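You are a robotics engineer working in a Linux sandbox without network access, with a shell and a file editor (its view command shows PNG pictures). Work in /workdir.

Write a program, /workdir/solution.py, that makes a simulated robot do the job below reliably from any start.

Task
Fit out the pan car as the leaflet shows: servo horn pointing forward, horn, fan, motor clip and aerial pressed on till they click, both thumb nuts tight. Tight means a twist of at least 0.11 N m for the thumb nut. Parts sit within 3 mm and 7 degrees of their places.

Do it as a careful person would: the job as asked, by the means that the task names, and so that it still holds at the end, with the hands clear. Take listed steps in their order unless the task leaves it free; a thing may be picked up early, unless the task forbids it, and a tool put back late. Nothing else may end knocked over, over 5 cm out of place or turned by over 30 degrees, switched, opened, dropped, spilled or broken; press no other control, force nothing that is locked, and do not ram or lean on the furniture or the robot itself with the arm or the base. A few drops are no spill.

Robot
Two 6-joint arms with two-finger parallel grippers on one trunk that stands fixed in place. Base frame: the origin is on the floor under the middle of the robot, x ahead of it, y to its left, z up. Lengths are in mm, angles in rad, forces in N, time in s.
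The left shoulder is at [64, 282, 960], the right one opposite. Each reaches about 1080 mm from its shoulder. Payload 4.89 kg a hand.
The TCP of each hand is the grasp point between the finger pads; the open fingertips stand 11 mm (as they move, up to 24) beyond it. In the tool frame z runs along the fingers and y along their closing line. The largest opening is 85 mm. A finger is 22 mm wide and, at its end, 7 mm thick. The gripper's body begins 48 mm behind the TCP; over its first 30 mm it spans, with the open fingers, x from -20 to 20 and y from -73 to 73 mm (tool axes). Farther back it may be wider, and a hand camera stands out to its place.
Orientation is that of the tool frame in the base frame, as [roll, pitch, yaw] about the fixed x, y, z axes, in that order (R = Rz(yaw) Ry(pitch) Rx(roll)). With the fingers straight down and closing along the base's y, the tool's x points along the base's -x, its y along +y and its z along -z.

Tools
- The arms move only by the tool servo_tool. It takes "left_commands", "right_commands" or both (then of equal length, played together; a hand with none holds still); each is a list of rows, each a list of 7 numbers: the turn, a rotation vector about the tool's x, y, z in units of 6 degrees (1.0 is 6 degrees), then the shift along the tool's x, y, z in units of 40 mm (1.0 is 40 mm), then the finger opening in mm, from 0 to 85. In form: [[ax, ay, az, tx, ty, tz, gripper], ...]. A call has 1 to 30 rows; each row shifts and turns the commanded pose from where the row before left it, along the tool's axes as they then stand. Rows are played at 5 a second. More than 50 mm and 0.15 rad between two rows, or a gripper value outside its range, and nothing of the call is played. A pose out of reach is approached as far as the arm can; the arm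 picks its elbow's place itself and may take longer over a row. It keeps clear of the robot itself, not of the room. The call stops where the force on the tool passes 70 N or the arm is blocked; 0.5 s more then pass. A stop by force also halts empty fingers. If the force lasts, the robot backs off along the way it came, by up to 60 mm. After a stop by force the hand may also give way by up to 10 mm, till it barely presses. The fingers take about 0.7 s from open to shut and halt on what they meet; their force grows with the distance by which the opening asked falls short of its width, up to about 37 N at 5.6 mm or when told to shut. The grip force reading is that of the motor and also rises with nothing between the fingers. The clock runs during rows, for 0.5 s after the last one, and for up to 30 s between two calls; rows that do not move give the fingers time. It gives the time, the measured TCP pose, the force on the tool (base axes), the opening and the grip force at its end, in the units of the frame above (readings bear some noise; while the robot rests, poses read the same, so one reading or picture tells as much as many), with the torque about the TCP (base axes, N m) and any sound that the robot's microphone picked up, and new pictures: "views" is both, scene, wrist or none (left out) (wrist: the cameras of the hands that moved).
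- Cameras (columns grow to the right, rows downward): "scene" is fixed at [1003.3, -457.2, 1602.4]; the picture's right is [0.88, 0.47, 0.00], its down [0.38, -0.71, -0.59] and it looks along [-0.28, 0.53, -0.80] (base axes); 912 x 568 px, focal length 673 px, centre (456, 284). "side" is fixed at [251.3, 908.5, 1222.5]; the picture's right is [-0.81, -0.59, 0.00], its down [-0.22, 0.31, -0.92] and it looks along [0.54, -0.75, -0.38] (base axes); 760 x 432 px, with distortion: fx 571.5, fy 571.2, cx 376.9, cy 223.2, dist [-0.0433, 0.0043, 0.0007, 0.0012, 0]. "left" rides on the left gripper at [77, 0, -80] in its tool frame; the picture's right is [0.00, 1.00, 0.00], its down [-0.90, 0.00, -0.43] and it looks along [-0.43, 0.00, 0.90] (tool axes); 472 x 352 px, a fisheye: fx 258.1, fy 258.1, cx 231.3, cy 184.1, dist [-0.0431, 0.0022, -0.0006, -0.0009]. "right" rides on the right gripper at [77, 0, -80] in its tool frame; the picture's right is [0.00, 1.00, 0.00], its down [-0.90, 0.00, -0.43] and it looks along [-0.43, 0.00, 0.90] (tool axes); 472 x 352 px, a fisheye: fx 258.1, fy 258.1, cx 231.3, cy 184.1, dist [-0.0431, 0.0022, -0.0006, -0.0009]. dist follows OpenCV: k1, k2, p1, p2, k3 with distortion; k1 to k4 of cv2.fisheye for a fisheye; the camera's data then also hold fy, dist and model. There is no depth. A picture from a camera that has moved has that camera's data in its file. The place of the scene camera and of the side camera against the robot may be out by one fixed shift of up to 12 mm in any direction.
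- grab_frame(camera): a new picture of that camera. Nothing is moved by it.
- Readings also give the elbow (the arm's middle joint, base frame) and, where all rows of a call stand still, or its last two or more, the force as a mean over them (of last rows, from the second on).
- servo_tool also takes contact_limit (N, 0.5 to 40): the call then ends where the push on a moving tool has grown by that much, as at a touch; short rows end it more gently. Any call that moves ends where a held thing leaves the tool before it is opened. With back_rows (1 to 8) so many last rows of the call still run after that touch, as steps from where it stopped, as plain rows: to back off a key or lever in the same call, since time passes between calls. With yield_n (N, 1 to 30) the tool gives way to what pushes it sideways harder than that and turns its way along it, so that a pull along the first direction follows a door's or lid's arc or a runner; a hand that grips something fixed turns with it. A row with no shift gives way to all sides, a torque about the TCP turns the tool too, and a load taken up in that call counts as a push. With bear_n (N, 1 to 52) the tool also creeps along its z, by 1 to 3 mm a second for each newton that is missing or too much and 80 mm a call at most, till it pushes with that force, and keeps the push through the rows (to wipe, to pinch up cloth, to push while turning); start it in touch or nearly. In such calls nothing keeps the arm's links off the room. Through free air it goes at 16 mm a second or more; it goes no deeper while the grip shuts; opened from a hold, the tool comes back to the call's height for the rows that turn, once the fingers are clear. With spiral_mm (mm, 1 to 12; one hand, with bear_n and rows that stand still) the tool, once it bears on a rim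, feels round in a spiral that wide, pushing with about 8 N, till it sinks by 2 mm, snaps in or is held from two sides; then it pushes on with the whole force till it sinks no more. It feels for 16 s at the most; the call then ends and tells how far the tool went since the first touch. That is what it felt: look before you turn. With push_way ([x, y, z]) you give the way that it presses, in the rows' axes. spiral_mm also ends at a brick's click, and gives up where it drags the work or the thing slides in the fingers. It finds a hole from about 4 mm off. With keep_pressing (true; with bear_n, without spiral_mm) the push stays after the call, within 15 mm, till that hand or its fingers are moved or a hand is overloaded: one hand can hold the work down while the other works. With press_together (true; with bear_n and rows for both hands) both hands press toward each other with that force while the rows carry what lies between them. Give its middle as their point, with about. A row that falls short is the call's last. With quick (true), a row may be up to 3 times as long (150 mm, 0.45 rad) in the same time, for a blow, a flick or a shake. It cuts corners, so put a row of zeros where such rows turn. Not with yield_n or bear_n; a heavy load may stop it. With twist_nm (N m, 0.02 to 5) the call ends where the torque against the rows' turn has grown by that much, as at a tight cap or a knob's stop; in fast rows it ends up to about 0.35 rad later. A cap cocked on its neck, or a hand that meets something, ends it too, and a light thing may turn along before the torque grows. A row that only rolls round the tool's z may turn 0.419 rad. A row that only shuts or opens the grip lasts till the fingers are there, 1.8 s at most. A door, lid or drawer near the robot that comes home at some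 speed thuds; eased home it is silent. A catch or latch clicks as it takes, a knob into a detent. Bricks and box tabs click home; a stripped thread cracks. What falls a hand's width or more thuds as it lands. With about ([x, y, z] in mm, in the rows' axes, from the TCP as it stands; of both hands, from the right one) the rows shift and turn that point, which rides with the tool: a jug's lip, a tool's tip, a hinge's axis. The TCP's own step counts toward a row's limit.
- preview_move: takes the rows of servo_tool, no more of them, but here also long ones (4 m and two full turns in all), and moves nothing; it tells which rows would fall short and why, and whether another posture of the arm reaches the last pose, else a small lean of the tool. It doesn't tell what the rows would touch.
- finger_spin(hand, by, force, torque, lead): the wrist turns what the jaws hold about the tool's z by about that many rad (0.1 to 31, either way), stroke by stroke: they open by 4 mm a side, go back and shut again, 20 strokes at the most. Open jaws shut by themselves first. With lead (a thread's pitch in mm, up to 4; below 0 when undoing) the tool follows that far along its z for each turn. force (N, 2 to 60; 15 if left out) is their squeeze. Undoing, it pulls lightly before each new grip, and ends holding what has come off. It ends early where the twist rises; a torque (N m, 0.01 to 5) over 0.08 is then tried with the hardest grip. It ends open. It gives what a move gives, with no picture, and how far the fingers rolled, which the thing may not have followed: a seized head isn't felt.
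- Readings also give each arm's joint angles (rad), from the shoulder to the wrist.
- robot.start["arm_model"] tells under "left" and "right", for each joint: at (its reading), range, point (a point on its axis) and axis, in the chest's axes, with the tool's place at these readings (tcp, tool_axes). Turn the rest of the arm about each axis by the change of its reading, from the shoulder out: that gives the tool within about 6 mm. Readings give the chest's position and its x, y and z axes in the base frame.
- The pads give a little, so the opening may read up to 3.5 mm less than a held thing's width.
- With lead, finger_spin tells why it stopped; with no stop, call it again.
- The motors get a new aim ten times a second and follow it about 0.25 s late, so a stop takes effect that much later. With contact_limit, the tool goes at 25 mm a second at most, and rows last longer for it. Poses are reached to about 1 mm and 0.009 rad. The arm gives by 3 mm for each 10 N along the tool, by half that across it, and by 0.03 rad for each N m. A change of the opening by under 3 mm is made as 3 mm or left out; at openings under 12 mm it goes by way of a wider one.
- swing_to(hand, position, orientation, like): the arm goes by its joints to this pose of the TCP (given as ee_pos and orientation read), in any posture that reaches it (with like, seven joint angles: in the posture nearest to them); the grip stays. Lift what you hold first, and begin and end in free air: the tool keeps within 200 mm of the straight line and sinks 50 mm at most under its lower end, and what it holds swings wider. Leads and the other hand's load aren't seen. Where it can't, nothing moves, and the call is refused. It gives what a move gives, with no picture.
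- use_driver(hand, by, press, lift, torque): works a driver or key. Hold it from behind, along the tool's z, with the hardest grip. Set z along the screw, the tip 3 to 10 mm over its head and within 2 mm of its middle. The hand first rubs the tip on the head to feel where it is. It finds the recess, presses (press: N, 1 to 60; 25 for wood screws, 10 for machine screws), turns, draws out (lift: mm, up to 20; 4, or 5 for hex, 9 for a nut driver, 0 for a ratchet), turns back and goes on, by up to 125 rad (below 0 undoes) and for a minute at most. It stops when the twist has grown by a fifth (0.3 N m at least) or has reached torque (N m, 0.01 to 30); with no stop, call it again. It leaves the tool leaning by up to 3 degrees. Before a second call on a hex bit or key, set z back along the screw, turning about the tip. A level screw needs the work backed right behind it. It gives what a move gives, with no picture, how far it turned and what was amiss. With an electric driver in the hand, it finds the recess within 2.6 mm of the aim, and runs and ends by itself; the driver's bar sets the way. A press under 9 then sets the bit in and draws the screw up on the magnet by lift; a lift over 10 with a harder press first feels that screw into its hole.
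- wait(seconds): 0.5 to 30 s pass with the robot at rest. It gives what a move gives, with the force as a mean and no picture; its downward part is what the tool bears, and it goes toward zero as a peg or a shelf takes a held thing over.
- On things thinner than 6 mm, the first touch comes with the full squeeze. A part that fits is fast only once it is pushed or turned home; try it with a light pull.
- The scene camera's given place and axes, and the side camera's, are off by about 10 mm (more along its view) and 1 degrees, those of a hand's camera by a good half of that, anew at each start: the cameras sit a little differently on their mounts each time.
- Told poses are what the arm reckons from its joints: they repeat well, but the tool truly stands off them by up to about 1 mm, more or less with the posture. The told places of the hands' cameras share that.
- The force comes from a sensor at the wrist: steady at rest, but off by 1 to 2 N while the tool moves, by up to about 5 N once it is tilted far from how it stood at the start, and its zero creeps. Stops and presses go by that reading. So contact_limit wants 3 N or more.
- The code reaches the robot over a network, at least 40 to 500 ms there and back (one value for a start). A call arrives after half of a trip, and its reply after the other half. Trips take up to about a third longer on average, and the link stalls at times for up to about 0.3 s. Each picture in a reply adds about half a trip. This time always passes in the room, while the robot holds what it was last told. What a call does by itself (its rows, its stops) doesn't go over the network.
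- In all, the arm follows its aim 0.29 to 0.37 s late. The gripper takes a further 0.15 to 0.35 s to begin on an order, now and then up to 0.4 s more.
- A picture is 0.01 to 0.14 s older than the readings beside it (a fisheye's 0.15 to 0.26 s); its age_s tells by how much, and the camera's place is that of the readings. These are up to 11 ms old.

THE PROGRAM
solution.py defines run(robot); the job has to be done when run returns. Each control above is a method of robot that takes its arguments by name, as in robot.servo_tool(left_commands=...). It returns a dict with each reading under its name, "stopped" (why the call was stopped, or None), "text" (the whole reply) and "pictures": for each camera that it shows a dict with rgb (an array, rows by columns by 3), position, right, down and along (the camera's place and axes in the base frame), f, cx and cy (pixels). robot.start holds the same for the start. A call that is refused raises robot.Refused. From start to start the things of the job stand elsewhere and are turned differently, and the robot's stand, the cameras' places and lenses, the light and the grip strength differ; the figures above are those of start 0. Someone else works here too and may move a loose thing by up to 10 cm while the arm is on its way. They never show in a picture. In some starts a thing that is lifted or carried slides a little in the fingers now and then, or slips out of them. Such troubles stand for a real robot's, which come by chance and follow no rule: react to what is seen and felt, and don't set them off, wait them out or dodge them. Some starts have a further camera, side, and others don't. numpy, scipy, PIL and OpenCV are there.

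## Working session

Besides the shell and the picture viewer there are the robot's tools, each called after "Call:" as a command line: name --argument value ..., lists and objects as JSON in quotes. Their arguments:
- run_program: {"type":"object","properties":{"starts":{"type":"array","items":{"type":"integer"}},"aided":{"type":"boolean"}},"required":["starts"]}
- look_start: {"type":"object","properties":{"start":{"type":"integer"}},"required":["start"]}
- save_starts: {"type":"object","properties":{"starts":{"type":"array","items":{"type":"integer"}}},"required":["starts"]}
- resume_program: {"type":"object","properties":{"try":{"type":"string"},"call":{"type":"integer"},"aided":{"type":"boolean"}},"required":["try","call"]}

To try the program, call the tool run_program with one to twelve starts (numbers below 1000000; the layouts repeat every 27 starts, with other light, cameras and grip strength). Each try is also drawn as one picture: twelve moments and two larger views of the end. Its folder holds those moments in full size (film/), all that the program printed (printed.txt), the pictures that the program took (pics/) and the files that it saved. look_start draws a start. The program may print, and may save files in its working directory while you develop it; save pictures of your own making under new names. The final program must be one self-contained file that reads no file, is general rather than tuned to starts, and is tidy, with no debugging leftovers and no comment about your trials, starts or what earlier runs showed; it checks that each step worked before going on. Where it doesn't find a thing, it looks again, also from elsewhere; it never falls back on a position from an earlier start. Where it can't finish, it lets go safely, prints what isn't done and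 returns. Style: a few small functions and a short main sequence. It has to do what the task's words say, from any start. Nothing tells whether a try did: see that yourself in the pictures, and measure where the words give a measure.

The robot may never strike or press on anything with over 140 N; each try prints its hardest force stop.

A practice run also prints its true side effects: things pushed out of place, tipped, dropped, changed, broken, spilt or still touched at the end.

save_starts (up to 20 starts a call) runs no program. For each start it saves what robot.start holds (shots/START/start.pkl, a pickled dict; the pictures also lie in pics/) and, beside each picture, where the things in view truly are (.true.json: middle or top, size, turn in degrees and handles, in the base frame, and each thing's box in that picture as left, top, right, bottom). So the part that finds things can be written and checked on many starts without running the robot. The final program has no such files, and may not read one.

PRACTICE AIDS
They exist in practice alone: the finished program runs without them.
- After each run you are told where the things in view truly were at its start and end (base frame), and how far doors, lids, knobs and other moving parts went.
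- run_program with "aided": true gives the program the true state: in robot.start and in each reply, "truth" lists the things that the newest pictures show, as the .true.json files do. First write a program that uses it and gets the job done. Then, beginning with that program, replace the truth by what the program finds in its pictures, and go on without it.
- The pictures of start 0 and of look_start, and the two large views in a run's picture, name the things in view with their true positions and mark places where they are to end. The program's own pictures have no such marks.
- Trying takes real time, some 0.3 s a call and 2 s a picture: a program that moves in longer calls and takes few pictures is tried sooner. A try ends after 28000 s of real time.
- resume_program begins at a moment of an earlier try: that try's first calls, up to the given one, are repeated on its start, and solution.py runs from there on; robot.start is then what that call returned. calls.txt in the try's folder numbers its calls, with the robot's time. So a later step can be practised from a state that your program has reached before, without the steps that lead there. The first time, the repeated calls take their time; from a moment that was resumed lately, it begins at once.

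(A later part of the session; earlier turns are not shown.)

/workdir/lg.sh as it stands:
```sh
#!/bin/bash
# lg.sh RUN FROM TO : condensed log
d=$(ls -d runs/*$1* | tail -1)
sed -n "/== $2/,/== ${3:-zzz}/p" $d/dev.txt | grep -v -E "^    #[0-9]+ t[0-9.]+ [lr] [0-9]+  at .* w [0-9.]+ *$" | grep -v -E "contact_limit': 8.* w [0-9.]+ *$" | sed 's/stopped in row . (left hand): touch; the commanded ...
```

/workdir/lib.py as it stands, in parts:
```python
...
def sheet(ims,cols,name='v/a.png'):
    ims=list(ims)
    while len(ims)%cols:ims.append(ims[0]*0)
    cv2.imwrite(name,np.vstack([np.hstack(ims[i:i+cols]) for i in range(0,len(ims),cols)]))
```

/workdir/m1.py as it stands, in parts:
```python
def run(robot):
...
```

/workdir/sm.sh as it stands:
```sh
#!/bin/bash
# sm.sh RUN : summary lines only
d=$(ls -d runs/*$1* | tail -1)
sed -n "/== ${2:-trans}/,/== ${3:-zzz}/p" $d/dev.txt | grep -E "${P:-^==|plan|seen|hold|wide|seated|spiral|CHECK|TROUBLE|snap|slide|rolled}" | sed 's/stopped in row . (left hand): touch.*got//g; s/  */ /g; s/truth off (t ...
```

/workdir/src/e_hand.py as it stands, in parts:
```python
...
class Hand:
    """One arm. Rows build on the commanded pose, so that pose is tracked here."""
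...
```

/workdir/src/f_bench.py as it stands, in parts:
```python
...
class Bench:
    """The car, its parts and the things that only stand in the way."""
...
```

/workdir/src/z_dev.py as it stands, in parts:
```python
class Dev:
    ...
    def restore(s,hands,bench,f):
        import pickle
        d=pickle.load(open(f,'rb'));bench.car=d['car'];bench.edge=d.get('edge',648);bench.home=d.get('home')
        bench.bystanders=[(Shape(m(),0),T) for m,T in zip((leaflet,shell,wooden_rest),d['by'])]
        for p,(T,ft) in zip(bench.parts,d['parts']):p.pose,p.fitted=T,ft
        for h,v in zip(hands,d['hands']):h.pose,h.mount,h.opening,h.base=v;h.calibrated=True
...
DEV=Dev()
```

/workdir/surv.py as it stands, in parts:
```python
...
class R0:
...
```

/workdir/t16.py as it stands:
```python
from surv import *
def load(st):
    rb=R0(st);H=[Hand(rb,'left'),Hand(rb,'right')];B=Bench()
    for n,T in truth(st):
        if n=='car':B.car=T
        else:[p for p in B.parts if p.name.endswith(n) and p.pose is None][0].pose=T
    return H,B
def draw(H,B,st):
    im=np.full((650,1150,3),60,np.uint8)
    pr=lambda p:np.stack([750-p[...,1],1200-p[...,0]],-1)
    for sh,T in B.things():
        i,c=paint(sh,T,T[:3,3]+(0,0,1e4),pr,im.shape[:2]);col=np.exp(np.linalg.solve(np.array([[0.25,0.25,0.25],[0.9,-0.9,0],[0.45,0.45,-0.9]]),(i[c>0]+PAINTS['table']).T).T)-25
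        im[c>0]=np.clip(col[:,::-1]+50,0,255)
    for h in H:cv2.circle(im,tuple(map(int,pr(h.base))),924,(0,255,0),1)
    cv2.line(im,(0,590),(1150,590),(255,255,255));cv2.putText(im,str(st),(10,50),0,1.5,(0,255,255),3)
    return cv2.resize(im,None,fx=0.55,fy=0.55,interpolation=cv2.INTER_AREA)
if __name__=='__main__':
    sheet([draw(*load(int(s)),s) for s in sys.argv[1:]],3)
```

Call:
run_program --starts '[1,2,3,4,5,6]' --aided true

```text
start 1: the program ran to its end; ended at 160 s after 53 calls; force stops 0; side effects: none; picture: runs/017_start1/film.png
truly, at the start (base frame, mm): pan car chassis middle [854.0, 107.0, 769.0], turned -93.0 degrees; steering servo middle [695.0, 360.0, 761.0], turned 80.0 degrees; radio receiver middle [665.0, 463.0, 748.0], turned 169.0 degrees; speed controller middle [699.0, 37.0, 752.0], turned -36.0 degrees; lap transponder middle [671.0, -123.0, 747.0], turned 64.0 degrees; short race battery middle [844.0, -311.0, 752.0], turned 81.0 degrees; battery strap middle [716.0, -71.0, 745.0], turned 175.0 degrees; foam bumper middle [963.0, 353.0, 749.0], turned -88.0 degrees; bumper brace middle [905.0, 427.0, 744.0], turned -93.0 degrees; brushless motor middle [1026.0, -214.0, 758.0], turned -27.0 degrees; servo horn middle [1009.0, 421.0, 745.0], turned 149.0 degrees; cooling fan middle [804.0, -214.0, 745.0], turned -12.0 degrees; motor clip middle [653.0, 246.0, 747.0], turned 20.0 degrees; aerial mast middle [670.0, 419.0, 782.0], turned -116.0 degrees; thumb nut middle [968.0, -202.0, 746.0], turned -60.0 degrees; thumb nut middle [890.0, -100.0, 746.0], turned -67.0 degrees
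truly, at the end (base frame, mm): pan car chassis middle [854.0, 106.0, 769.0], turned -93.0 degrees; steering servo middle [849.0, 179.0, 770.0], turned -93.0 degrees; radio receiver middle [665.0, 463.0, 748.0], turned 169.0 degrees; speed controller middle [699.0, 37.0, 752.0], turned -36.0 degrees; lap transponder middle [860.0, 220.0, 767.0], turned 87.0 degrees; short race battery middle [844.0, -311.0, 752.0], turned 81.0 degrees; battery strap middle [716.0, -71.0, 745.0], turned 175.0 degrees; foam bumper middle [963.0, 353.0, 749.0], turned -88.0 degrees; bumper brace middle [905.0, 427.0, 744.0], turned -93.0 degrees; brushless motor middle [1026.0, -214.0, 758.0], turned -27.0 degrees; servo horn middle [1009.0, 421.0, 745.0], turned 149.0 degrees; cooling fan middle [804.0, -214.0, 745.0], turned -12.0 degrees; motor clip middle [653.0, 246.0, 747.0], turned 20.0 degrees; aerial mast middle [670.0, 419.0, 782.0], turned -116.0 degrees; thumb nut middle [968.0, -202.0, 746.0], turned -60.0 degrees; thumb nut middle [890.0, -100.0, 746.0], turned -67.0 degrees
horn: no grasp reaches it
horn: no grasp reaches it
horn: no grasp reaches it
horn: no grasp reaches it
horn: no grasp reaches it
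horn: no grasp reaches it
horn: no grasp reaches it
horn: no grasp reaches it
horn: no grasp reaches it
horn: no grasp reaches it
horn: no grasp reaches it
^^^^^^^^^^^^^^^^^^^
  File "solution.py", line 1265, in fit_part
    hand, grasp, source, goal = plan(hands, bench, part)
                                ~~~~^^^^^^^^^^^^^^^^^^^^
  File "solution.py", line 953, in plan
    raise Trouble('no grasp reaches it')
<run_path>.Trouble: no grasp reaches it

start 2: the program ran to its end; ended at 816 s after 275 calls; force stops 0; side effects: none; picture: runs/017_start2/film.png
truly, at the start (base frame, mm): pan car chassis middle [845.0, 266.0, 769.0], turned -90.0 degrees; steering servo middle [685.0, 489.0, 761.0], turned 28.0 degrees; radio receiver middle [706.0, 375.0, 748.0], turned 81.0 degrees; speed controller middle [688.0, 555.0, 752.0], turned -19.0 degrees; lap transponder middle [648.0, 345.0, 747.0], turned -52.0 degrees; short race battery middle [927.0, 15.0, 752.0], turned -15.0 degrees; battery strap middle [635.0, 87.0, 745.0], turned 176.0 degrees; foam bumper middle [970.0, 518.0, 749.0], turned 82.0 degrees; bumper brace middle [855.0, 591.0, 744.0], turned -95.0 degrees; brushless motor middle [687.0, 67.0, 758.0], turned -175.0 degrees; servo horn middle [772.0, 520.0, 745.0], turned 149.0 degrees; cooling fan middle [689.0, 294.0, 745.0], turned -62.0 degrees; motor clip middle [782.0, -122.0, 747.0], turned 150.0 degrees; aerial mast middle [762.0, 568.0, 782.0], turned -56.0 degrees; thumb nut middle [994.0, -52.0, 746.0], turned -67.0 degrees; thumb nut middle [858.0, -118.0, 746.0], turned -106.0 degrees
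truly, at the end (base frame, mm): pan car chassis middle [844.0, 264.0, 769.0], turned -90.0 degrees; steering servo middle [835.0, 336.0, 770.0], turned -91.0 degrees; radio receiver middle [806.0, 288.0, 757.0], turned 90.0 degrees; speed controller middle [878.0, 288.0, 761.0], turned -90.0 degrees; lap transponder middle [845.0, 378.0, 767.0], turned -90.0 degrees; short race battery middle [844.0, 224.0, 762.0], turned -90.0 degrees; battery strap middle [844.0, 223.0, 780.0], turned -90.0 degrees; foam bumper middle [970.0, 518.0, 749.0], turned 82.0 degrees; bumper brace middle [855.0, 591.0, 744.0], turned -95.0 degrees; brushless motor middle [849.0, 156.0, 769.0], turned -90.0 degrees; servo horn middle [845.0, 344.0, 792.0], turned -91.0 degrees; cooling fan middle [878.0, 288.0, 774.0], turned -90.0 degrees; motor clip middle [825.0, 156.0, 780.0], turned 90.0 degrees; aerial mast middle [762.0, 568.0, 782.0], turned -56.0 degrees; thumb nut middle [783.0, 224.0, 784.0], turned -143.0 degrees; thumb nut middle [858.0, -118.0, 746.0], turned -106.0 degrees
left thumb nut: it slipped from the fingers
left thumb nut: it does not get tight
left thumb nut: it is not where it was
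left thumb nut: it is not where it was
left thumb nut: it is not where it was
ceback (most recent call last):
  File "solution.py", line 1337, in run
    fit_part(hands, bench, part)
    ~~~~~~~~^^^^^^^^^^^^^^^^^^^^
  File "solution.py", line 1279, in fit_part
    raise Trouble(f'the {part.name} could not be fitted')
<run_path>.Trouble: the left thumb nut could not be fitted

start 3: the program ran to its end; ended at 1147 s after 304 calls; force stops 0; side effects: none; picture: runs/017_start3/film.png
truly, at the start (base frame, mm): pan car chassis middle [858.0, 155.0, 769.0], turned -93.0 degrees; steering servo middle [697.0, 10.0, 761.0], turned 65.0 degrees; radio receiver middle [671.0, 365.0, 748.0], turned 179.0 degrees; speed controller middle [702.0, 294.0, 752.0], turned 74.0 degrees; lap transponder middle [829.0, 485.0, 747.0], turned -123.0 degrees; short race battery middle [829.0, -226.0, 752.0], turned 134.0 degrees; battery strap middle [927.0, -164.0, 745.0], turned 8.0 degrees; foam bumper middle [862.0, 399.0, 749.0], turned -91.0 degrees; bumper brace middle [792.0, 557.0, 744.0], turned 82.0 degrees; brushless motor middle [697.0, -192.0, 758.0], turned 18.0 degrees; servo horn middle [736.0, 515.0, 745.0], turned 0.0 degrees; cooling fan middle [681.0, -115.0, 745.0], turned -163.0 degrees; motor clip middle [867.0, -64.0, 747.0], turned 27.0 degrees; aerial mast middle [701.0, 417.0, 782.0], turned -61.0 degrees; thumb nut middle [708.0, -40.0, 746.0], turned -1.0 degrees; thumb nut middle [993.0, -22.0, 746.0], turned 41.0 degrees
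truly, at the end (base frame, mm): pan car chassis middle [855.0, 152.0, 769.0], turned -93.0 degrees; steering servo middle [849.0, 224.0, 770.0], turned -93.0 degrees; radio receiver middle [819.0, 177.0, 757.0], turned 87.0 degrees; speed controller middle [891.0, 174.0, 761.0], turned 87.0 degrees; lap transponder middle [860.0, 266.0, 767.0], turned -93.0 degrees; short race battery middle [854.0, 111.0, 762.0], turned 88.0 degrees; battery strap middle [854.0, 111.0, 779.0], turned 87.0 degrees; foam bumper middle [862.0, 399.0, 749.0], turned -91.0 degrees; bumper brace middle [792.0, 557.0, 744.0], turned 82.0 degrees; brushless motor middle [857.0, 43.0, 769.0], turned -93.0 degrees; servo horn middle [859.0, 232.0, 792.0], turned -92.0 degrees; cooling fan middle [891.0, 174.0, 774.0], turned -92.0 degrees; motor clip middle [832.0, 44.0, 780.0], turned 85.0 degrees; aerial mast middle [701.0, 417.0, 782.0], turned -61.0 degrees; thumb nut middle [794.0, 114.0, 784.0], turned 24.0 degrees; thumb nut middle [913.0, 109.0, 785.0], turned 103.0 degrees
right thumb nut: it does not get tight
right thumb nut: no grasp reaches it
right thumb nut: no grasp reaches it
right thumb nut: no grasp reaches it
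right thumb nut: no grasp reaches it
right thumb nut: no grasp reaches it
right thumb nut: no grasp reaches it
right thumb nut: no grasp reaches it
right thumb nut: no grasp reaches it
right thumb nut: no grasp reaches it
right thumb nut: no grasp reaches it
^^^^^^^^^^^^^^^^^^^
  File "solution.py", line 1265, in fit_part
    hand, grasp, source, goal = plan(hands, bench, part)
                                ~~~~^^^^^^^^^^^^^^^^^^^^
  File "solution.py", line 953, in plan
    raise Trouble('no grasp reaches it')
<run_path>.Trouble: no grasp reaches it

start 4: the program ran to its end; ended at 1081 s after 254 calls; force stops 0; side effects: none; picture: runs/017_start4/film.png
truly, at the start (base frame, mm): pan car chassis middle [844.0, 173.0, 769.0], turned -90.0 degrees; steering servo middle [737.0, 396.0, 761.0], turned -20.0 degrees; radio receiver middle [661.0, 328.0, 748.0], turned -72.0 degrees; speed controller middle [666.0, 191.0, 752.0], turned -89.0 degrees; lap transponder middle [765.0, -143.0, 747.0], turned -59.0 degrees; short race battery middle [891.0, -75.0, 752.0], turned 77.0 degrees; battery strap middle [984.0, -188.0, 745.0], turned 6.0 degrees; foam bumper middle [821.0, 592.0, 749.0], turned -93.0 degrees; bumper brace middle [926.0, 421.0, 744.0], turned 161.0 degrees; brushless motor middle [731.0, -254.0, 758.0], turned 20.0 degrees; servo horn middle [662.0, 251.0, 745.0], turned -27.0 degrees; cooling fan middle [714.0, -32.0, 745.0], turned 88.0 degrees; motor clip middle [643.0, -102.0, 747.0], turned -105.0 degrees; aerial mast middle [836.0, 484.0, 782.0], turned -62.0 degrees; thumb nut middle [708.0, -133.0, 746.0], turned -5.0 degrees; thumb nut middle [807.0, -179.0, 746.0], turned -36.0 degrees
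truly, at the end (base frame, mm): pan car chassis middle [844.0, 174.0, 769.0], turned -90.0 degrees; steering servo middle [835.0, 245.0, 770.0], turned -90.0 degrees; radio receiver middle [807.0, 198.0, 757.0], turned -91.0 degrees; speed controller middle [879.0, 197.0, 761.0], turned -90.0 degrees; lap transponder middle [845.0, 288.0, 767.0], turned -90.0 degrees; short race battery middle [844.0, 134.0, 762.0], turned 89.0 degrees; battery strap middle [844.0, 133.0, 779.0], turned 90.0 degrees; foam bumper middle [821.0, 592.0, 749.0], turned -93.0 degrees; bumper brace middle [926.0, 421.0, 744.0], turned 161.0 degrees; brushless motor middle [850.0, 65.0, 769.0], turned -90.0 degrees; servo horn middle [845.0, 253.0, 792.0], turned -92.0 degrees; cooling fan middle [879.0, 197.0, 774.0], turned 90.0 degrees; motor clip middle [825.0, 66.0, 780.0], turned 88.0 degrees; aerial mast middle [836.0, 484.0, 782.0], turned -62.0 degrees; thumb nut middle [904.0, 133.0, 785.0], turned 39.0 degrees; thumb nut middle [784.0, 134.0, 784.0], turned -24.0 degrees
right thumb nut: it does not get tight
right thumb nut: no grasp reaches it
right thumb nut: no grasp reaches it
right thumb nut: no grasp reaches it
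right thumb nut: no grasp reaches it
right thumb nut: no grasp reaches it
right thumb nut: no grasp reaches it
right thumb nut: no grasp reaches it
right thumb nut: no grasp reaches it
right thumb nut: no grasp reaches it
right thumb nut: no grasp reaches it
^^^^^^^^^^^^^^^^^^^
  File "solution.py", line 1265, in fit_part
    hand, grasp, source, goal = plan(hands, bench, part)
                                ~~~~^^^^^^^^^^^^^^^^^^^^
  File "solution.py", line 953, in plan
    raise Trouble('no grasp reaches it')
<run_path>.Trouble: no grasp reaches it

start 5: the program ran to its end; ended at 992 s after 301 calls; force stops 0; side effects: none; picture: runs/017_start5/film.png
truly, at the start (base frame, mm): pan car chassis middle [855.0, 200.0, 769.0], turned -89.0 degrees; steering servo middle [1031.0, 517.0, 761.0], turned 69.0 degrees; radio receiver middle [804.0, 455.0, 748.0], turned -59.0 degrees; speed controller middle [669.0, 1.0, 752.0], turned -91.0 degrees; lap transponder middle [674.0, 98.0, 747.0], turned 47.0 degrees; short race battery middle [724.0, -235.0, 752.0], turned 65.0 degrees; battery strap middle [854.0, -124.0, 745.0], turned -15.0 degrees; foam bumper middle [723.0, 569.0, 749.0], turned -2.0 degrees; bumper brace middle [911.0, 496.0, 744.0], turned -26.0 degrees; brushless motor middle [949.0, -196.0, 758.0], turned 160.0 degrees; servo horn middle [738.0, 416.0, 745.0], turned -100.0 degrees; cooling fan middle [783.0, -144.0, 745.0], turned 7.0 degrees; motor clip middle [718.0, 88.0, 747.0], turned 91.0 degrees; aerial mast middle [675.0, 432.0, 782.0], turned -111.0 degrees; thumb nut middle [958.0, -71.0, 746.0], turned -106.0 degrees; thumb nut middle [686.0, -127.0, 746.0], turned 105.0 degrees
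truly, at the end (base frame, mm): pan car chassis middle [834.0, 205.0, 769.0], turned -94.0 degrees; steering servo middle [829.0, 277.0, 770.0], turned -94.0 degrees; radio receiver middle [798.0, 232.0, 757.0], turned -94.0 degrees; speed controller middle [870.0, 226.0, 761.0], turned -94.0 degrees; lap transponder middle [841.0, 320.0, 767.0], turned 86.0 degrees; short race battery middle [831.0, 165.0, 762.0], turned 87.0 degrees; battery strap middle [832.0, 164.0, 779.0], turned -94.0 degrees; foam bumper middle [723.0, 569.0, 749.0], turned -2.0 degrees; bumper brace middle [911.0, 496.0, 744.0], turned -26.0 degrees; brushless motor middle [834.0, 96.0, 769.0], turned 86.0 degrees; servo horn middle [839.0, 285.0, 792.0], turned -94.0 degrees; cooling fan middle [870.0, 226.0, 774.0], turned -4.0 degrees; motor clip middle [808.0, 98.0, 780.0], turned 85.0 degrees; aerial mast middle [675.0, 432.0, 782.0], turned -111.0 degrees; thumb nut middle [771.0, 169.0, 786.0], turned 120.0 degrees; thumb nut middle [686.0, -127.0, 746.0], turned 105.0 degrees
left thumb nut: it does not get tight
left thumb nut: no grasp reaches it
left thumb nut: no grasp reaches it
left thumb nut: no grasp reaches it
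left thumb nut: no grasp reaches it
left thumb nut: no grasp reaches it
left thumb nut: no grasp reaches it
left thumb nut: no grasp reaches it
left thumb nut: no grasp reaches it
left thumb nut: no grasp reaches it
left thumb nut: no grasp reaches it
^^^^^^^^^^^^^^^^^^^
  File "solution.py", line 1265, in fit_part
    hand, grasp, source, goal = plan(hands, bench, part)
                                ~~~~^^^^^^^^^^^^^^^^^^^^
  File "solution.py", line 953, in plan
    raise Trouble('no grasp reaches it')
<run_path>.Trouble: no grasp reaches it

start 6: the program ran to its end; ended at 435 s after 110 calls; force stops 0; side effects: none; picture: runs/017_start6/film.png
truly, at the start (base frame, mm): pan car chassis middle [822.0, 182.0, 769.0], turned -89.0 degrees; steering servo middle [881.0, 566.0, 761.0], turned -82.0 degrees; radio receiver middle [966.0, 203.0, 748.0], turned 171.0 degrees; speed controller middle [674.0, -41.0, 752.0], turned -165.0 degrees; lap transponder middle [682.0, 326.0, 747.0], turned 81.0 degrees; short race battery middle [877.0, -143.0, 752.0], turned 7.0 degrees; battery strap middle [707.0, -250.0, 745.0], turned 76.0 degrees; foam bumper middle [678.0, 519.0, 749.0], turned 172.0 degrees; bumper brace middle [852.0, 415.0, 744.0], turned 68.0 degrees; brushless motor middle [766.0, -121.0, 758.0], turned -66.0 degrees; servo horn middle [971.0, 347.0, 745.0], turned -85.0 degrees; cooling fan middle [650.0, 172.0, 745.0], turned 71.0 degrees; motor clip middle [680.0, -122.0, 747.0], turned 57.0 degrees; aerial mast middle [737.0, 486.0, 782.0], turned -124.0 degrees; thumb nut middle [942.0, -168.0, 746.0], turned 74.0 degrees; thumb nut middle [1048.0, -131.0, 746.0], turned 154.0 degrees
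truly, at the end (base frame, mm): pan car chassis middle [823.0, 182.0, 769.0], turned -89.0 degrees; steering servo middle [811.0, 254.0, 770.0], turned -89.0 degrees; radio receiver middle [812.0, 550.0, 752.0], turned -180.0 degrees; speed controller middle [857.0, 206.0, 761.0], turned -89.0 degrees; lap transponder middle [822.0, 296.0, 767.0], turned 91.0 degrees; short race battery middle [877.0, -143.0, 752.0], turned 7.0 degrees; battery strap middle [707.0, -250.0, 745.0], turned 76.0 degrees; foam bumper middle [678.0, 519.0, 749.0], turned 172.0 degrees; bumper brace middle [852.0, 415.0, 744.0], turned 68.0 degrees; brushless motor middle [766.0, -121.0, 758.0], turned -66.0 degrees; servo horn middle [821.0, 262.0, 792.0], turned -89.0 degrees; cooling fan middle [650.0, 172.0, 745.0], turned 71.0 degrees; motor clip middle [680.0, -122.0, 747.0], turned 57.0 degrees; aerial mast middle [737.0, 486.0, 782.0], turned -124.0 degrees; thumb nut middle [942.0, -168.0, 746.0], turned 74.0 degrees; thumb nut middle [1048.0, -131.0, 746.0], turned 154.0 degrees
receiver: it is not where it was
Traceback (most recent call last):
  File "solution.py", line 1337, in run
    fit_part(hands, bench, part)
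    ~~~~~~~~^^^^^^^^^^^^^^^^^^^^
  File "solution.py", line 1279, in fit_part
    raise Trouble(f'the {part.name} could not be fitted')
<run_path>.Trouble: the receiver could not be fitted
```

```bash
cd /workdir; echo ---1; W=170 ./lg.sh 017_start1 horn | head -8; grep -E " find horn" runs/017_start1/dev.txt | head -1; echo ---2;  W=190 ./lg.sh 017_start2 "left thumb" | grep -v " car " | head -40; echo ---3; W=190 ./lg.sh 017_start3 "left thumb" | grep -E "seated|spiral|rolled|hold|TROUB" | head -24
```

```text
---1
== horn
 TROUBLE horn no grasp reaches it
 find horn [0.55 0.37 0.55] [1. 1. 1.] [1001.73 425.22 740. 0. -0. -29.75]
 TROUBLE horn no grasp reaches it
 find horn [0.52 0.35 0.52] [1. 1. 1.] [1001.72 425.07 740. 0. 0. -30.17]
 TROUBLE horn no grasp reaches it
 find horn [0.58 0.35 0.59] [1. 1. 1.] [1001.96 425.74 740. 0. 0. -31.09]
 TROUBLE horn no grasp reaches it
 find horn [0.45 0.21] [1. 1.] [1001.83  426.08  740.      0.     -0.    -31.03]
---2
== left thumb nut
 plan left thumb nut 1.8 right tilts 20.0 20.0 grasp [-0. -6.97 27.15] to [674. -50. 740.]
 find left thumb nut [0.64 0.63] [1. 1.] [991.04 -51.52 740. 0. -0. -0.28]
 seen 0.64 [-1.36 0.8 -0. 0. 0. 2.57] truth off (tool) [-2.5 -1.1 1.4]
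 hold 0.46 [-2.01 -1.01 0.74] [0.01 0. 0.02] truth off (tool) [-0.6 -1.1 -0.3]
 #175 t408.0 r 2 {'contact_limit': 4} at [667.4 -52.4 767.9] err [ 0.2 -0.4 3. ] F [ 0.3 -0.1 -0.3] w 18.4 STOP stopped in row 2 (right hand): touch; the commanded pose now lies on the row's
 plan left thumb nut 0.17 left tilts 0.0 0.22 grasp [-0. -0. 26.38] to [783.76 222.79 781.34]
 find left thumb nut [0.68 0.68] [1. 1.] [676.23 -51.27 740. -0. -0. -74.73]
 seen 0.68 [ 1.8 1.83 0. 0. -0. 0.27] truth off (tool) [ 1.2 -0.4 0.5]
 hold 0.55 [ 0.02 -0.37 -0. ] [-0. -0. 0.02] truth off (tool) [ 1.2 -0. -0.5]
 #186 t430.1 l 16 at [719.1 60.4 841.8] err [ -64.3 -162.3 10.4] F [ 0.3 -0.5 0.6] w 0.0 STOP stopped in row 7 (left hand): the held thing left the tool; the commanded pose is now the measur
 TROUBLE left thumb nut it slipped from the fingers
 find left thumb nut [0.57 0.54 0.39 0.25 0.41 0. ] [ 1. -1. 0. -0. 0. 1.] [702.22 -23.9 740. 0. -0. 12.38]
 plan left thumb nut 0.17 left tilts 0.0 0.22 grasp [ 0. 0. 26.38] to [783.76 222.79 781.34]
 find left thumb nut [0.56 0.57 0.34 0.37 0.36 0.56] [ 1. -1. -0. 0. 0. 1.] [701.9 -24.17 740. -0. -0. -2.16]
 seen 0.56 [-0.37 -0.19 -0. -0. -0. 0.46] truth off (tool) [-1.3 -0.5 0.5]
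 hold 0.23 [0.46 0.09 0. ] [-0. 0. 0.02] truth off (tool) [-1.5 0.4 -0.5]
 wide 0.39 [-1.5 -0.01 2.38] [ 0. 4.11 -0. ]
 hold 0.26 [-0.02 -0. 0.3 ] [-0. 0.06 0. ] truth off (tool) [-1.8 0.3 -0.8]
 #198 t454.3 l 2 {'contact_limit': 5} at [783.3 223.4 811.1] err [-0.4 0.1 11.6] F [ 0.8 -0.5 0.7] w 18.8 STOP 
 seated [0. 0. 5.6]
 #201 t459.6 l 0 at [784.3 222.9 815.6] err [ 0.6 -0.4 0.3] F [ 0.3 -0.1 0. ] w 0.0 STOP fingers rolled: 0.0 | strokes: 0 | stopped: the jaws are shut, and hold nothing
 TROUBLE left thumb nut it does not get tight
 find left thumb nut [0.05 0.1 0. 0. 0. 0.12] [ 0. 0. 0. -1. 0. 1.] [784.35 224.64 740.01 0.28 -0.06 89.77]
 find aerial [0.66 0.66] [1. 1.] [762.9 568.12 740. 0. -0. -0.15]
 find brace [0.59 0.59] [1. 1.] [856.5 590.31 740. 0. 0. 85.16]
 find left thumb nut [0.34 0.21 0.32 0.14 0.29 0. ] [-0. -0. 0. -0. -0. 1.] [ 669.49 -417.06 749.2 62.17 -79.35 -79.35]
 find right thumb nut [0.63 0.63] [1. 1.] [ 857.64 -116.95 740. 0. 0. 0.5 ]
 find foam bumper [0.58 0.21 0.26 0.26 0.11 0.57] [1. 1. 1. 1. 1. 1.] [970.98 517.1 740. 0. -0. -97.33]
 plan left thumb nut 3.53 left tilts 50.0 40.0 grasp [ -0. -15.03 25.91] to [ 674. -250. 740.]
 find left thumb nut [0.19 0.2 0.11 0.19 0.21 0. ] [ 0. -0. 0. 0. 0. -0.] [ 617.94 -400.83 749.2 89.96 3.01 3.01]
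 seen 0.21 [ -3.42 0. 53.94 -0. 107.68 -0. ] truth off (tool) [ 102.7 -338.2 127.4]
 plan left thumb nut 3.42 right tilts 50.0 40.0 grasp [ -0. -15.03 25.91] to [ 674. -250. 740.]
 find left thumb nut [0.15 0.23 0.14 0.23 0.14 0.03] [ 0. -0. 0. 0. 0. 0.] [ 625.35 -417.23 749.2 58.76 -83.59 -83.59]
 seen 0.23 [ 6.29 0. 16.86 -0. -113.63 -0. ] truth off (tool) [177.7 258. 217. ]
 plan left thumb nut 3.54 left tilts 50.0 40.0 grasp [ -0. -15.03 25.91] to [ 674. -250. 740.]
 find left thumb nut [0.15 0.1 0.15 0.18 0.19 0.04] [-0. -0. 0. -0. 0. 0.] [ 619.14 -486.74 749.2 70.71 67.01 67.01]
 seen 0.19 [ 67.5 0. -17.7 0. -163.28 -0. ] truth off (tool) [ 57.7 -425.9 74.2]
 TROUBLE left thumb nut it is not where it was
 find left thumb nut [0.15 0.12 0.14 0.15 0.11 0.02] [-0. -0. -0. 0. 0. 0.] [ 605.21 -513.58 749.2 0.44 -127.08 -127.08]
---3
 hold 0.59 [-0.1 -0.2 0. ] [ 0. -0. 0.08] truth off (tool) [-0.7 -0.6 -0.5]
 hold 0.54 [-0.01 -0. 0.01] [-0. -0.02 0. ] truth off (tool) [-0.5 0.3 -0.1]
 seated [0. 0. 4.43]
 #219 t645.0 l 0 at [795.2 112.6 812. ] err [-0. -1.1 -2.5] F [-0.6 1. -0.4] w 28.5 fingers rolled: 17.994 | strokes: 7
 #220 t706.3 l 0 at [796. 113.7 810.4] err [ 0.8 1.1 -1.6] F [-1.2 1.1 1. ] w 28.5 fingers rolled: 16.232 | strokes: 6
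 #221 t740.6 l 0 at [794.7 113.8 810.3] err [-1.3 0.1 -0.1] F [-0.9 0.4 0.3] w 28.5 STOP fingers rolled: 3.543 | strokes: 4 | stopped: the twist at the wrist rose to the torque asked for
 hold 0.01 [ 0.08 0.01 -0.05] [-0. -0. -0.01] truth off (tool) [ 0.2 0.5 -0.7]
 hold 0.55 [-0.27 0.18 0. ] [ 0. -0. 0.09] truth off (tool) [ 0.6 0.6 -0.5]
 hold 0.52 [-0.01 0. -0.01] [-0. -0.09 -0. ] truth off (tool) [-0.4 0.1 0.2]
 seated [0. 0. 3.59]
 #250 t871.8 l 0 at [913.8 108.1 814.2] err [-0.6 0.3 -0.8] F [-1. 0.9 -0.6] w 28.5 fingers rolled: 17.994 | strokes: 7
 #251 t938.7 l 0 at [914.4 108.5 815.3] err [0.6 0.4 1.1] F [-0.5 0.7 -0.7] w 0.0 STOP fingers rolled: 13.09 | strokes: 5 | stopped: the grip shut on nothing
 TROUBLE right thumb nut it does not get tight
 TROUBLE right thumb nut no grasp reaches it
 TROUBLE right thumb nut no grasp reaches it
 TROUBLE right thumb nut no grasp reaches it
 TROUBLE right thumb nut no grasp reaches it
 TROUBLE right thumb nut no grasp reaches it
 TROUBLE right thumb nut no grasp reaches it
 TROUBLE right thumb nut no grasp reaches it
 TROUBLE right thumb nut no grasp reaches it
 TROUBLE right thumb nut no grasp reaches it
 TROUBLE right thumb nut no grasp reaches it
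```

```bash
cd /workdir; echo ---4; W=190 ./lg.sh 017_start4 "left thumb" | grep -E "seated|spiral|rolled|hold|TROUB" | head -21; echo ---5; W=190 ./lg.sh 017_start5 "left thumb" | grep -E "seated|spiral|rolled|hold|TROUB" | head -12; grep -m1 "find motor \[" runs/017_start5/dev.txt; P="^==|find|seen|hold|seated|spiral|CHECK" ./sm.sh 017_start5 'motor$' "motor clip"; echo ---6;  grep -m1 "find receiver" runs/017_start6/dev.txt; P="^==|find|plan|seen|hold|seated|spiral|CHECK|TROU" ./sm.sh 017_start6 receiver | head -40
```

```text
---4
 hold 0.54 [ 0.23 -0.17 0. ] [ 0. -0. -0.] truth off (tool) [-0.2 -0.3 -0.5]
 hold 0.51 [ 0.48 -0.06 0. ] [-0. 0. -0.02] truth off (tool) [-1.4 -0. -0.5]
 hold 0.48 [-0.02 0. -0. ] [-0. 0.03 -0. ] truth off (tool) [-1.3 0.7 1. ]
 seated [0. 0. 5.96]
 #194 t603.3 l 0 at [784.7 132.1 811.3] err [ 0.2 0.6 -2.8] F [-0.3 0.4 -0.2] w 28.4 fingers rolled: 17.994 | strokes: 7
 #195 t668.0 l 0 at [784.4 132.7 810.3] err [-0.3 0.6 -1. ] F [-0.1 0.8 -0.4] w 28.4 fingers rolled: 16.232 | strokes: 6
 #196 t702.5 l 0 at [784.3 132.9 810.5] err [-0.1 0.2 0.2] F [-0.4 0.5 0. ] w 28.4 STOP fingers rolled: 3.491 | strokes: 4 | stopped: the twist at the wrist rose to the torque asked for
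 hold 0.48 [-0.27 -0.26 -0. ] [-0. -0. 0.18] truth off (tool) [-0.1 0.4 -0.5]
 hold 0.45 [-0.02 0. -0.06] [-0. -0.11 0. ] truth off (tool) [-0.3 0.2 -0.7]
 seated [0. 0. 4.51]
 #212 t803.0 l 0 at [904. 132.2 813. ] err [-0.1 0.5 -1.1] F [ 0. 1.1 -0.6] w 28.4 fingers rolled: 17.994 | strokes: 7
 #213 t865.1 l 0 at [904.6 131.5 816.4] err [ 0.6 -0.7 3.4] F [-0.6 0.8 -0.1] w 0.0 STOP fingers rolled: 13.09 | strokes: 5 | stopped: the grip shut on nothing
 TROUBLE right thumb nut it does not get tight
 TROUBLE right thumb nut no grasp reaches it
 TROUBLE right thumb nut no grasp reaches it
 TROUBLE right thumb nut no grasp reaches it
 TROUBLE right thumb nut no grasp reaches it
 TROUBLE right thumb nut no grasp reaches it
 TROUBLE right thumb nut no grasp reaches it
 TROUBLE right thumb nut no grasp reaches it
 TROUBLE right thumb nut no grasp reaches it
---5
 hold 0.47 [ 0.66 -0.1 -0.12] [ 0. -0. 0.02] truth off (tool) [-1.5 -0.5 -0.2]
 hold 0.5 [0.83 0.02 0. ] [-0. 0. 0.01] truth off (tool) [-2.5 -0.4 -0.5]
 hold 0.46 [-0.02 -0. 0.04] [-0. 0.01 -0. ] truth off (tool) [-1.1 -0.3 0.4]
 seated [0. 0. 9.79]
 #230 t609.0 l 8 {'bear_n': 8, 'spiral_mm': 3} at [797.5 151.1 808.7] err [-1.7 -0.7 -4.8] F [ 1. -6.4 8.7] w 18.5 the left tool went since the first touch: [-1.9, -0.5, -4.4]
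 spiral [-1.72 -0.66 4.99]
 #233 t674.8 l 0 at [797.5 154.6 807.4] err [ 0.7 -0.3 -1.3] F [ 1.1 0.3 -0.1] w 28.3 fingers rolled: 17.994 | strokes: 7
 #234 t704.0 l 0 at [797.9 155.2 807.4] err [0.4 0.6 0. ] F [0.8 0.2 1.5] w 0.0 STOP fingers rolled: 3.665 | strokes: 2 | stopped: the grip shut on nothing
 TROUBLE left thumb nut it does not get tight
 TROUBLE left thumb nut no grasp reaches it
 TROUBLE left thumb nut no grasp reaches it
 TROUBLE left thumb nut no grasp reaches it
 find motor [0.59] [1.] [ 948.77 -190.88  739.9     0.     -0.    -19.26]
== motor
 find motor [0.61 0.27 0.22 0 ] [1 1 1 1.] [910.92 -223.99 739.9 0 0 -65.55]
 seen 0.61 [-24.81 -43.74 0 0 0 -46.29] tr [0.3 -1.2 -0.4]
 find motor [0.57 0.56] [1 1.] [909.23 -224.6 739.9 0 0 -66.12]
 seen 0.57 [-0.14 -1.79 0 0 0 -0.57] tr [-1.1 0.8 -0.4]
 hold 0.37 [-0.01 0.13 0 ] [0 0 -0.01] tr [-1.1 0.7 -0.4]
 find motor [0.55 0.55] [1 1.] [774.1 -145.39 739.9 0 0 -60.61]
 seen 0.55 [-0.81 3.37 0 0 0 -0.61] tr [-2 0.5 -0.4]
 hold 0.29 [0.88 -0.01 0 ] [0 0 -0.66] tr [-2.9 0.5 -0.4]
 hold 0.34 [0.09 0 0.17] [0 0.36 0.03] tr [-2.2 -0.6 1 ]
 seated [0 0 2.3]
 CHECK motor 0.44 [0.18 -1.03 0.37 -0.42 -0.12 -0.11]
== motor clip
---6
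 find receiver [0.44 0.44 0.21 0.11 0.12] [1. 1. 1. 1. 1.] [967.38 202.33 740.     0.     0.    -7.15]
== receiver
 plan receiver 0.65 left tilts 10.0 9.94 grasp [-3.76 0 32.32] to [785.49 204.86 748.46]
 find receiver [0.14 0.05 0 0.06 0.01] [1 1 1 1 1.] [957.9 114.82 740 0 0 81.29]
 seen 0.14 [1.49 -88.01 0 0 0 88.45] tr [3.3 -4.3 -0.7]
 TROUBLE receiver it is not where it was
 find receiver [0.44 0.24 0.23 0.44 0.4 0 ] [-1 0 0 -1 0 1.] [954.61 110.6 755.8 15.67 179.32 0 ]
 plan receiver 12.08 left tilts 45.0 45.0 grasp [0 -15.68 -7.78] to [813 541.1 751.8]
 find receiver [0.6 0.59 0.33 0.41 0.53 0.59] [-1 -1 0 0 1 -1.] [954.48 110.55 755.8 -16.01 -179.29 0 ]
 seen 0.6 [0.12 -0.07 0 0 0 0.22] tr [-0.2 0.5 -0.4]
 hold 0.36 [1.85 0.06 1.85] [-1.35 0 1.35] tr [0.7 0.4 -0.8]
 plan receiver 3.11 left tilts 50.0 40.0 grasp [0 -11.04 24.15] to [715 394 740.]
 find receiver [0.6 0.47 0.39 0.39 0.35 0.47] [0 0 -1 -1 0 0.] [811.73 557.55 751.8 90 0.2 0.2 ]
 seen 0.6 [-1.27 0 16.45 0 179.74 0 ] tr [-0.1 -0.2 -0.4]
 plan receiver 3.17 left tilts 50.0 40.0 grasp [0 -11.04 24.15] to [715 394 740.]
 find receiver [0.56 0.66 0.39 0.38 0.56] [0 0 -1 -1 0.] [812.27 541.92 751.8 0.43 -127.08 -127.08]
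 seen 0.66 [-0.46 0 15.63 0 179.87 0 ] tr [0.3 -0.2 0 ]
 plan receiver 3.11 left tilts 50.0 40.0 grasp [0 -11.04 24.15] to [715 394 740.]
 find receiver [0.57 0.43 0.41 0.4 0.34 0.43] [0 0 -1 -1 0 0.] [811.92 557.6 751.8 90 0.25 0.25]
 seen 0.57 [-0.24 0 15.68 0 -179.93 0 ] tr [0 0 -0.4]
 plan receiver 3.17 left tilts 50.0 40.0 grasp [0 -11.04 24.15] to [715 394 740.]
 find receiver [0.51 0.6 0.36 0.35 0.5 ] [0 0 -1 -1 0.] [812.06 541.82 751.8 0.07 127.25 127.25]
 seen 0.6 [-0.05 0 15.78 0 -179.61 0 ] tr [0.3 -0.1 0.1]
 plan receiver 3.11 left tilts 50.0 40.0 grasp [0 -11.04 24.15] to [715 394 740.]
 find receiver [0.58 0.45 0.39 0.39 0.36 0.45] [0 0 -1 -1 0 -0.] [812.2 557.67 751.8 90 0.29 0.29]
 seen 0.58 [0.12 0 15.85 0 179.57 0 ] tr [0 0.3 -0.3]
 plan receiver 3.17 left tilts 50.0 40.0 grasp [0 -11.04 24.15] to [715 394 740.]
 find receiver [0.53 0.6 0.37 0.38 0.53] [0 0 -1 -1 0.] [812.42 542 751.8 1.37 -126.66 -126.66]
 seen 0.6 [-0.12 0 15.67 0 179.13 0 ] tr [0.2 -0.2 0 ]
 plan receiver 3.11 left tilts 50.0 40.0 grasp [0 -11.04 24.15] to [715 394 740.]
 find receiver [0.54 0.43 0.38 0.38 0.33 0.44] [0 0 -1 -1 0 -0.] [812.11 557.55 751.8 90 0.37 0.37]
 seen 0.54 [0.03 0 15.55 0 -179.23 0 ] tr [-0.1 0.2 -0.4]
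 plan receiver 3.17 left tilts 50.0 40.0 grasp [0 -11.04 24.15] to [715 394 740.]
 find receiver [0.49 0.59 0.37 0.37 0.49] [0 0 -1 -1 0.] [812.05 541.86 751.8 0.46 127.07 127.07]
 seen 0.59 [0.19 0 15.69 0 -179.12 0 ] tr [0.3 -0.1 0.1]
 plan receiver 3.11 left tilts 50.0 40.0 grasp [0 -11.04 24.15] to [715 394 740.]
 find receiver [0.57 0.45 0.41 0.4 0.35 0.45] [0 0 -1 -1 0 0.] [812.55 557.47 751.8 90 0.17 0.17]
 seen 0.57 [0.39 0 15.62 0 179.37 0 ] tr [-0.1 0.6 -0.5]
 plan receiver 3.17 left tilts 50.0 40.0 grasp [0 -11.04 24.15] to [715 394 740.]
 find receiver [0.55 0.62 0.37 0.36 0.55] [0 0 -1 -1 0.] [812.09 541.93 751.8 0.45 127.08 127.08]
 seen 0.62 [0.52 0 15.54 0 -179.38 0 ] tr [0.3 -0.1 0 ]
```

```bash
cd /workdir; cat > t19.py <<'EOF'
from t16 import *
def state(run,f):
    st=int(run.split('start')[1]);rb=R0(st);H=[Hand(rb,'left'),Hand(rb,'right')];B=Bench()
    d=sorted(glob.glob(f'/workdir/runs/*{run}'))[-1];fs=sorted(glob.glob(d+'/state*.pkl'))
    DEV.restore(H,B,fs[f]);return H,B
if __name__=='__main__':
    sheet([draw(*state(r,0),r) for r in sys.argv[1:]],3)
EOF
export OMP_NUM_THREADS=1; python3 t19.py 017_start1 017_start2 017_start3 017_start4 017_start5 017_start6; grep -E "^  car|==|seated|spiral" runs/017_start5/dev.txt | tail -22 | cut -c1-100; grep -A12 "TROUBLE left thumb nut it does" runs/017_start5/dev.txt | cut -c1-120;  grep -h rolled runs/015_start22/dev.txt runs/016_start18/dev.txt | cut -c1-100
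```

```text
  car 0.35 [-1.74  0.69 -0.38  0.01  0.    0.18]
== motor
  car 0.33 [ 0.13  0.04  0.22 -0.03 -0.22  0.17]
  seated [0.  0.  2.3]
  car 0.34 [-0.83 -1.05 -0.42 -0.02  0.    0.01]
== motor clip
  car 0.3 [-0.72  0.23  0.46  0.17 -0.03 -0.06]
  seated [0.   0.   2.18]
  car 0.35 [-1.43  0.53 -0.37 -0.06  0.14  0.32]
== battery
  car 0.33 [ 0.53 -0.16 -0.31 -0.1  -0.07  0.14]
  seated [0.  0.  1.4]
  car 0.33 [-0.47 -0.26  0.11  0.06  0.11 -0.26]
== strap
  car 0.37 [0.05 0.14 0.16 0.01 0.02 0.2 ]
  seated [ 0.    0.   -0.09]
  car 0.37 [ 0.68 -0.44  0.05 -0.14 -0.25  0.03]
== left thumb nut
  car 0.32 [-0.53 -0.21  0.33  0.07  0.07 -0.2 ]
  seated [0.   0.   9.79]
    #230 t609.0 l 8 {'bear_n': 8, 'spiral_mm': 3} at [797.5 151.1 808.7] err [-1.7 -0.7 -4.8] F [ 1.
  spiral [-1.72 -0.66  4.99]
  TROUBLE left thumb nut it does not get tight
    #235 t705.3 l 3  at [797.7 155.1 849.6] err [-0.2 -0.1 -0.4] F [ 0.9  0.3 -0.4] w 26.9  
    #236 t707.5 l 7  at [797.4 152.3 899.5] err [-0.7  0.5 -0.5] F [ 0.8 -0.1 -0.3] w 84.7  
 find left thumb nut [0.41 0.28 0.32 0.41 0.33 0.26] [-0.  0. -0. -0.  0.  1.] [782.37 150.45 749.2   67.3   72.28  72.2
  TROUBLE left thumb nut no grasp reaches it
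    #237 t715.3 l 4  at [788.7 151.2 899.7] err [-0.2  0.3 -0.3] F [0.6 0.5 0.1] w 84.7  
 find left thumb nut [0.3  0.35 0.31 0.32 0.38 0.38] [ 0. -0.  0.  0. -0. -0.] [782.52 149.81 749.2   64.88  75.74  75.7
    #238 t720.4 l 14  at [ 560.2  520.1 1000.7] err [0.2 0.1 0.7] F [ 0.7 -0.2 -0.4] w 84.7  
    #239 t723.5 r 12  at [ 760.2 -259.2  950.1] err [0.2 0.8 0.1] F [-1.5 -0.9  0. ] w 84.7  
    #240 t726.1 r 9  at [760.1 -60.  950.2] err [0.1 0.  0.2] F [-0.6 -1.1 -0.4] w 84.7  
    #241 t728.5 r 8  at [930.1 -59.8 930.3] err [0.1 0.2 0.3] F [-2.1  0.2 -0.8] w 84.7  
    #242 t731.1 r 9  at [ 929.6 -259.8  930.8] err [-0.4  0.2  0.8] F [-1.8  1.1 -0.3] w 84.7  
    #243 t734.7 r 13  at [ 560.  -519.9  999.9] err [ 0.   0.1 -0.1] F [-1.1 -0.6 -0.2] w 84.7  
    #206 t581.1 l 0  at [786.9  90.9 812.7] err [ 0.4 -0.1 -1.5] F [-0.1 -0.5  0.9] w 28.3  fingers 
    #207 t642.8 l 0  at [786.   91.9 810.7] err [-0.9  1.  -2. ] F [ 0.2 -0.3  0.3] w 28.3  fingers 
    #208 t676.9 l 0  at [785.9  92.  810.8] err [-0.1  0.1  0.1] F [ 0.2 -0.1  0.5] w 28.3 STOP fing
    #221 t768.0 l 0  at [905.8  83.5 811.8] err [-0.2  0.2 -2.3] F [ 0.1 -0.5  0.6] w 28.3  fingers 
    #222 t830.6 l 0  at [904.3  84.3 810.9] err [-1.5  0.8 -0.9] F [ 0.2 -0.6  0.4] w 28.3  fingers 
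    #223 t864.3 l 0  at [904.1  84.5 810.5] err [-0.2  0.2 -0.4] F [-0.1 -0.6  0.9] w 28.7 STOP fing
    #228 t620.3 l 0  at [858.5 127.  812.3] err [-0.7  0.7 -1.5] F [ 0.6  1.  -0.3] w 28.4  fingers 
    #229 t682.0 l 0  at [858.4 127.7 811. ] err [-0.1  0.7 -1.3] F [ 0.3  0.6 -0.1] w 28.4  fingers 
    #230 t715.4 l 0  at [858.6 128.  810.9] err [ 0.2  0.3 -0.1] F [ 0.5  0.3 -0.6] w 28.4 STOP fing
    #254 t821.8 l 0  at [920.  131.1 812. ] err [-0.1 -0.8 -2.7] F [ 0.4  0.6 -0.3] w 28.4  fingers 
    #255 t884.0 l 0  at [919.3 132.3 811.1] err [-0.7  1.2 -0.9] F [ 0.6  0.6 -0.6] w 28.4  fingers 
    #256 t917.7 l 0  at [919.2 132.1 811.2] err [-0.1 -0.2  0.1] F [ 0.8  0.5 -0.5] w 28.4 STOP fing
```

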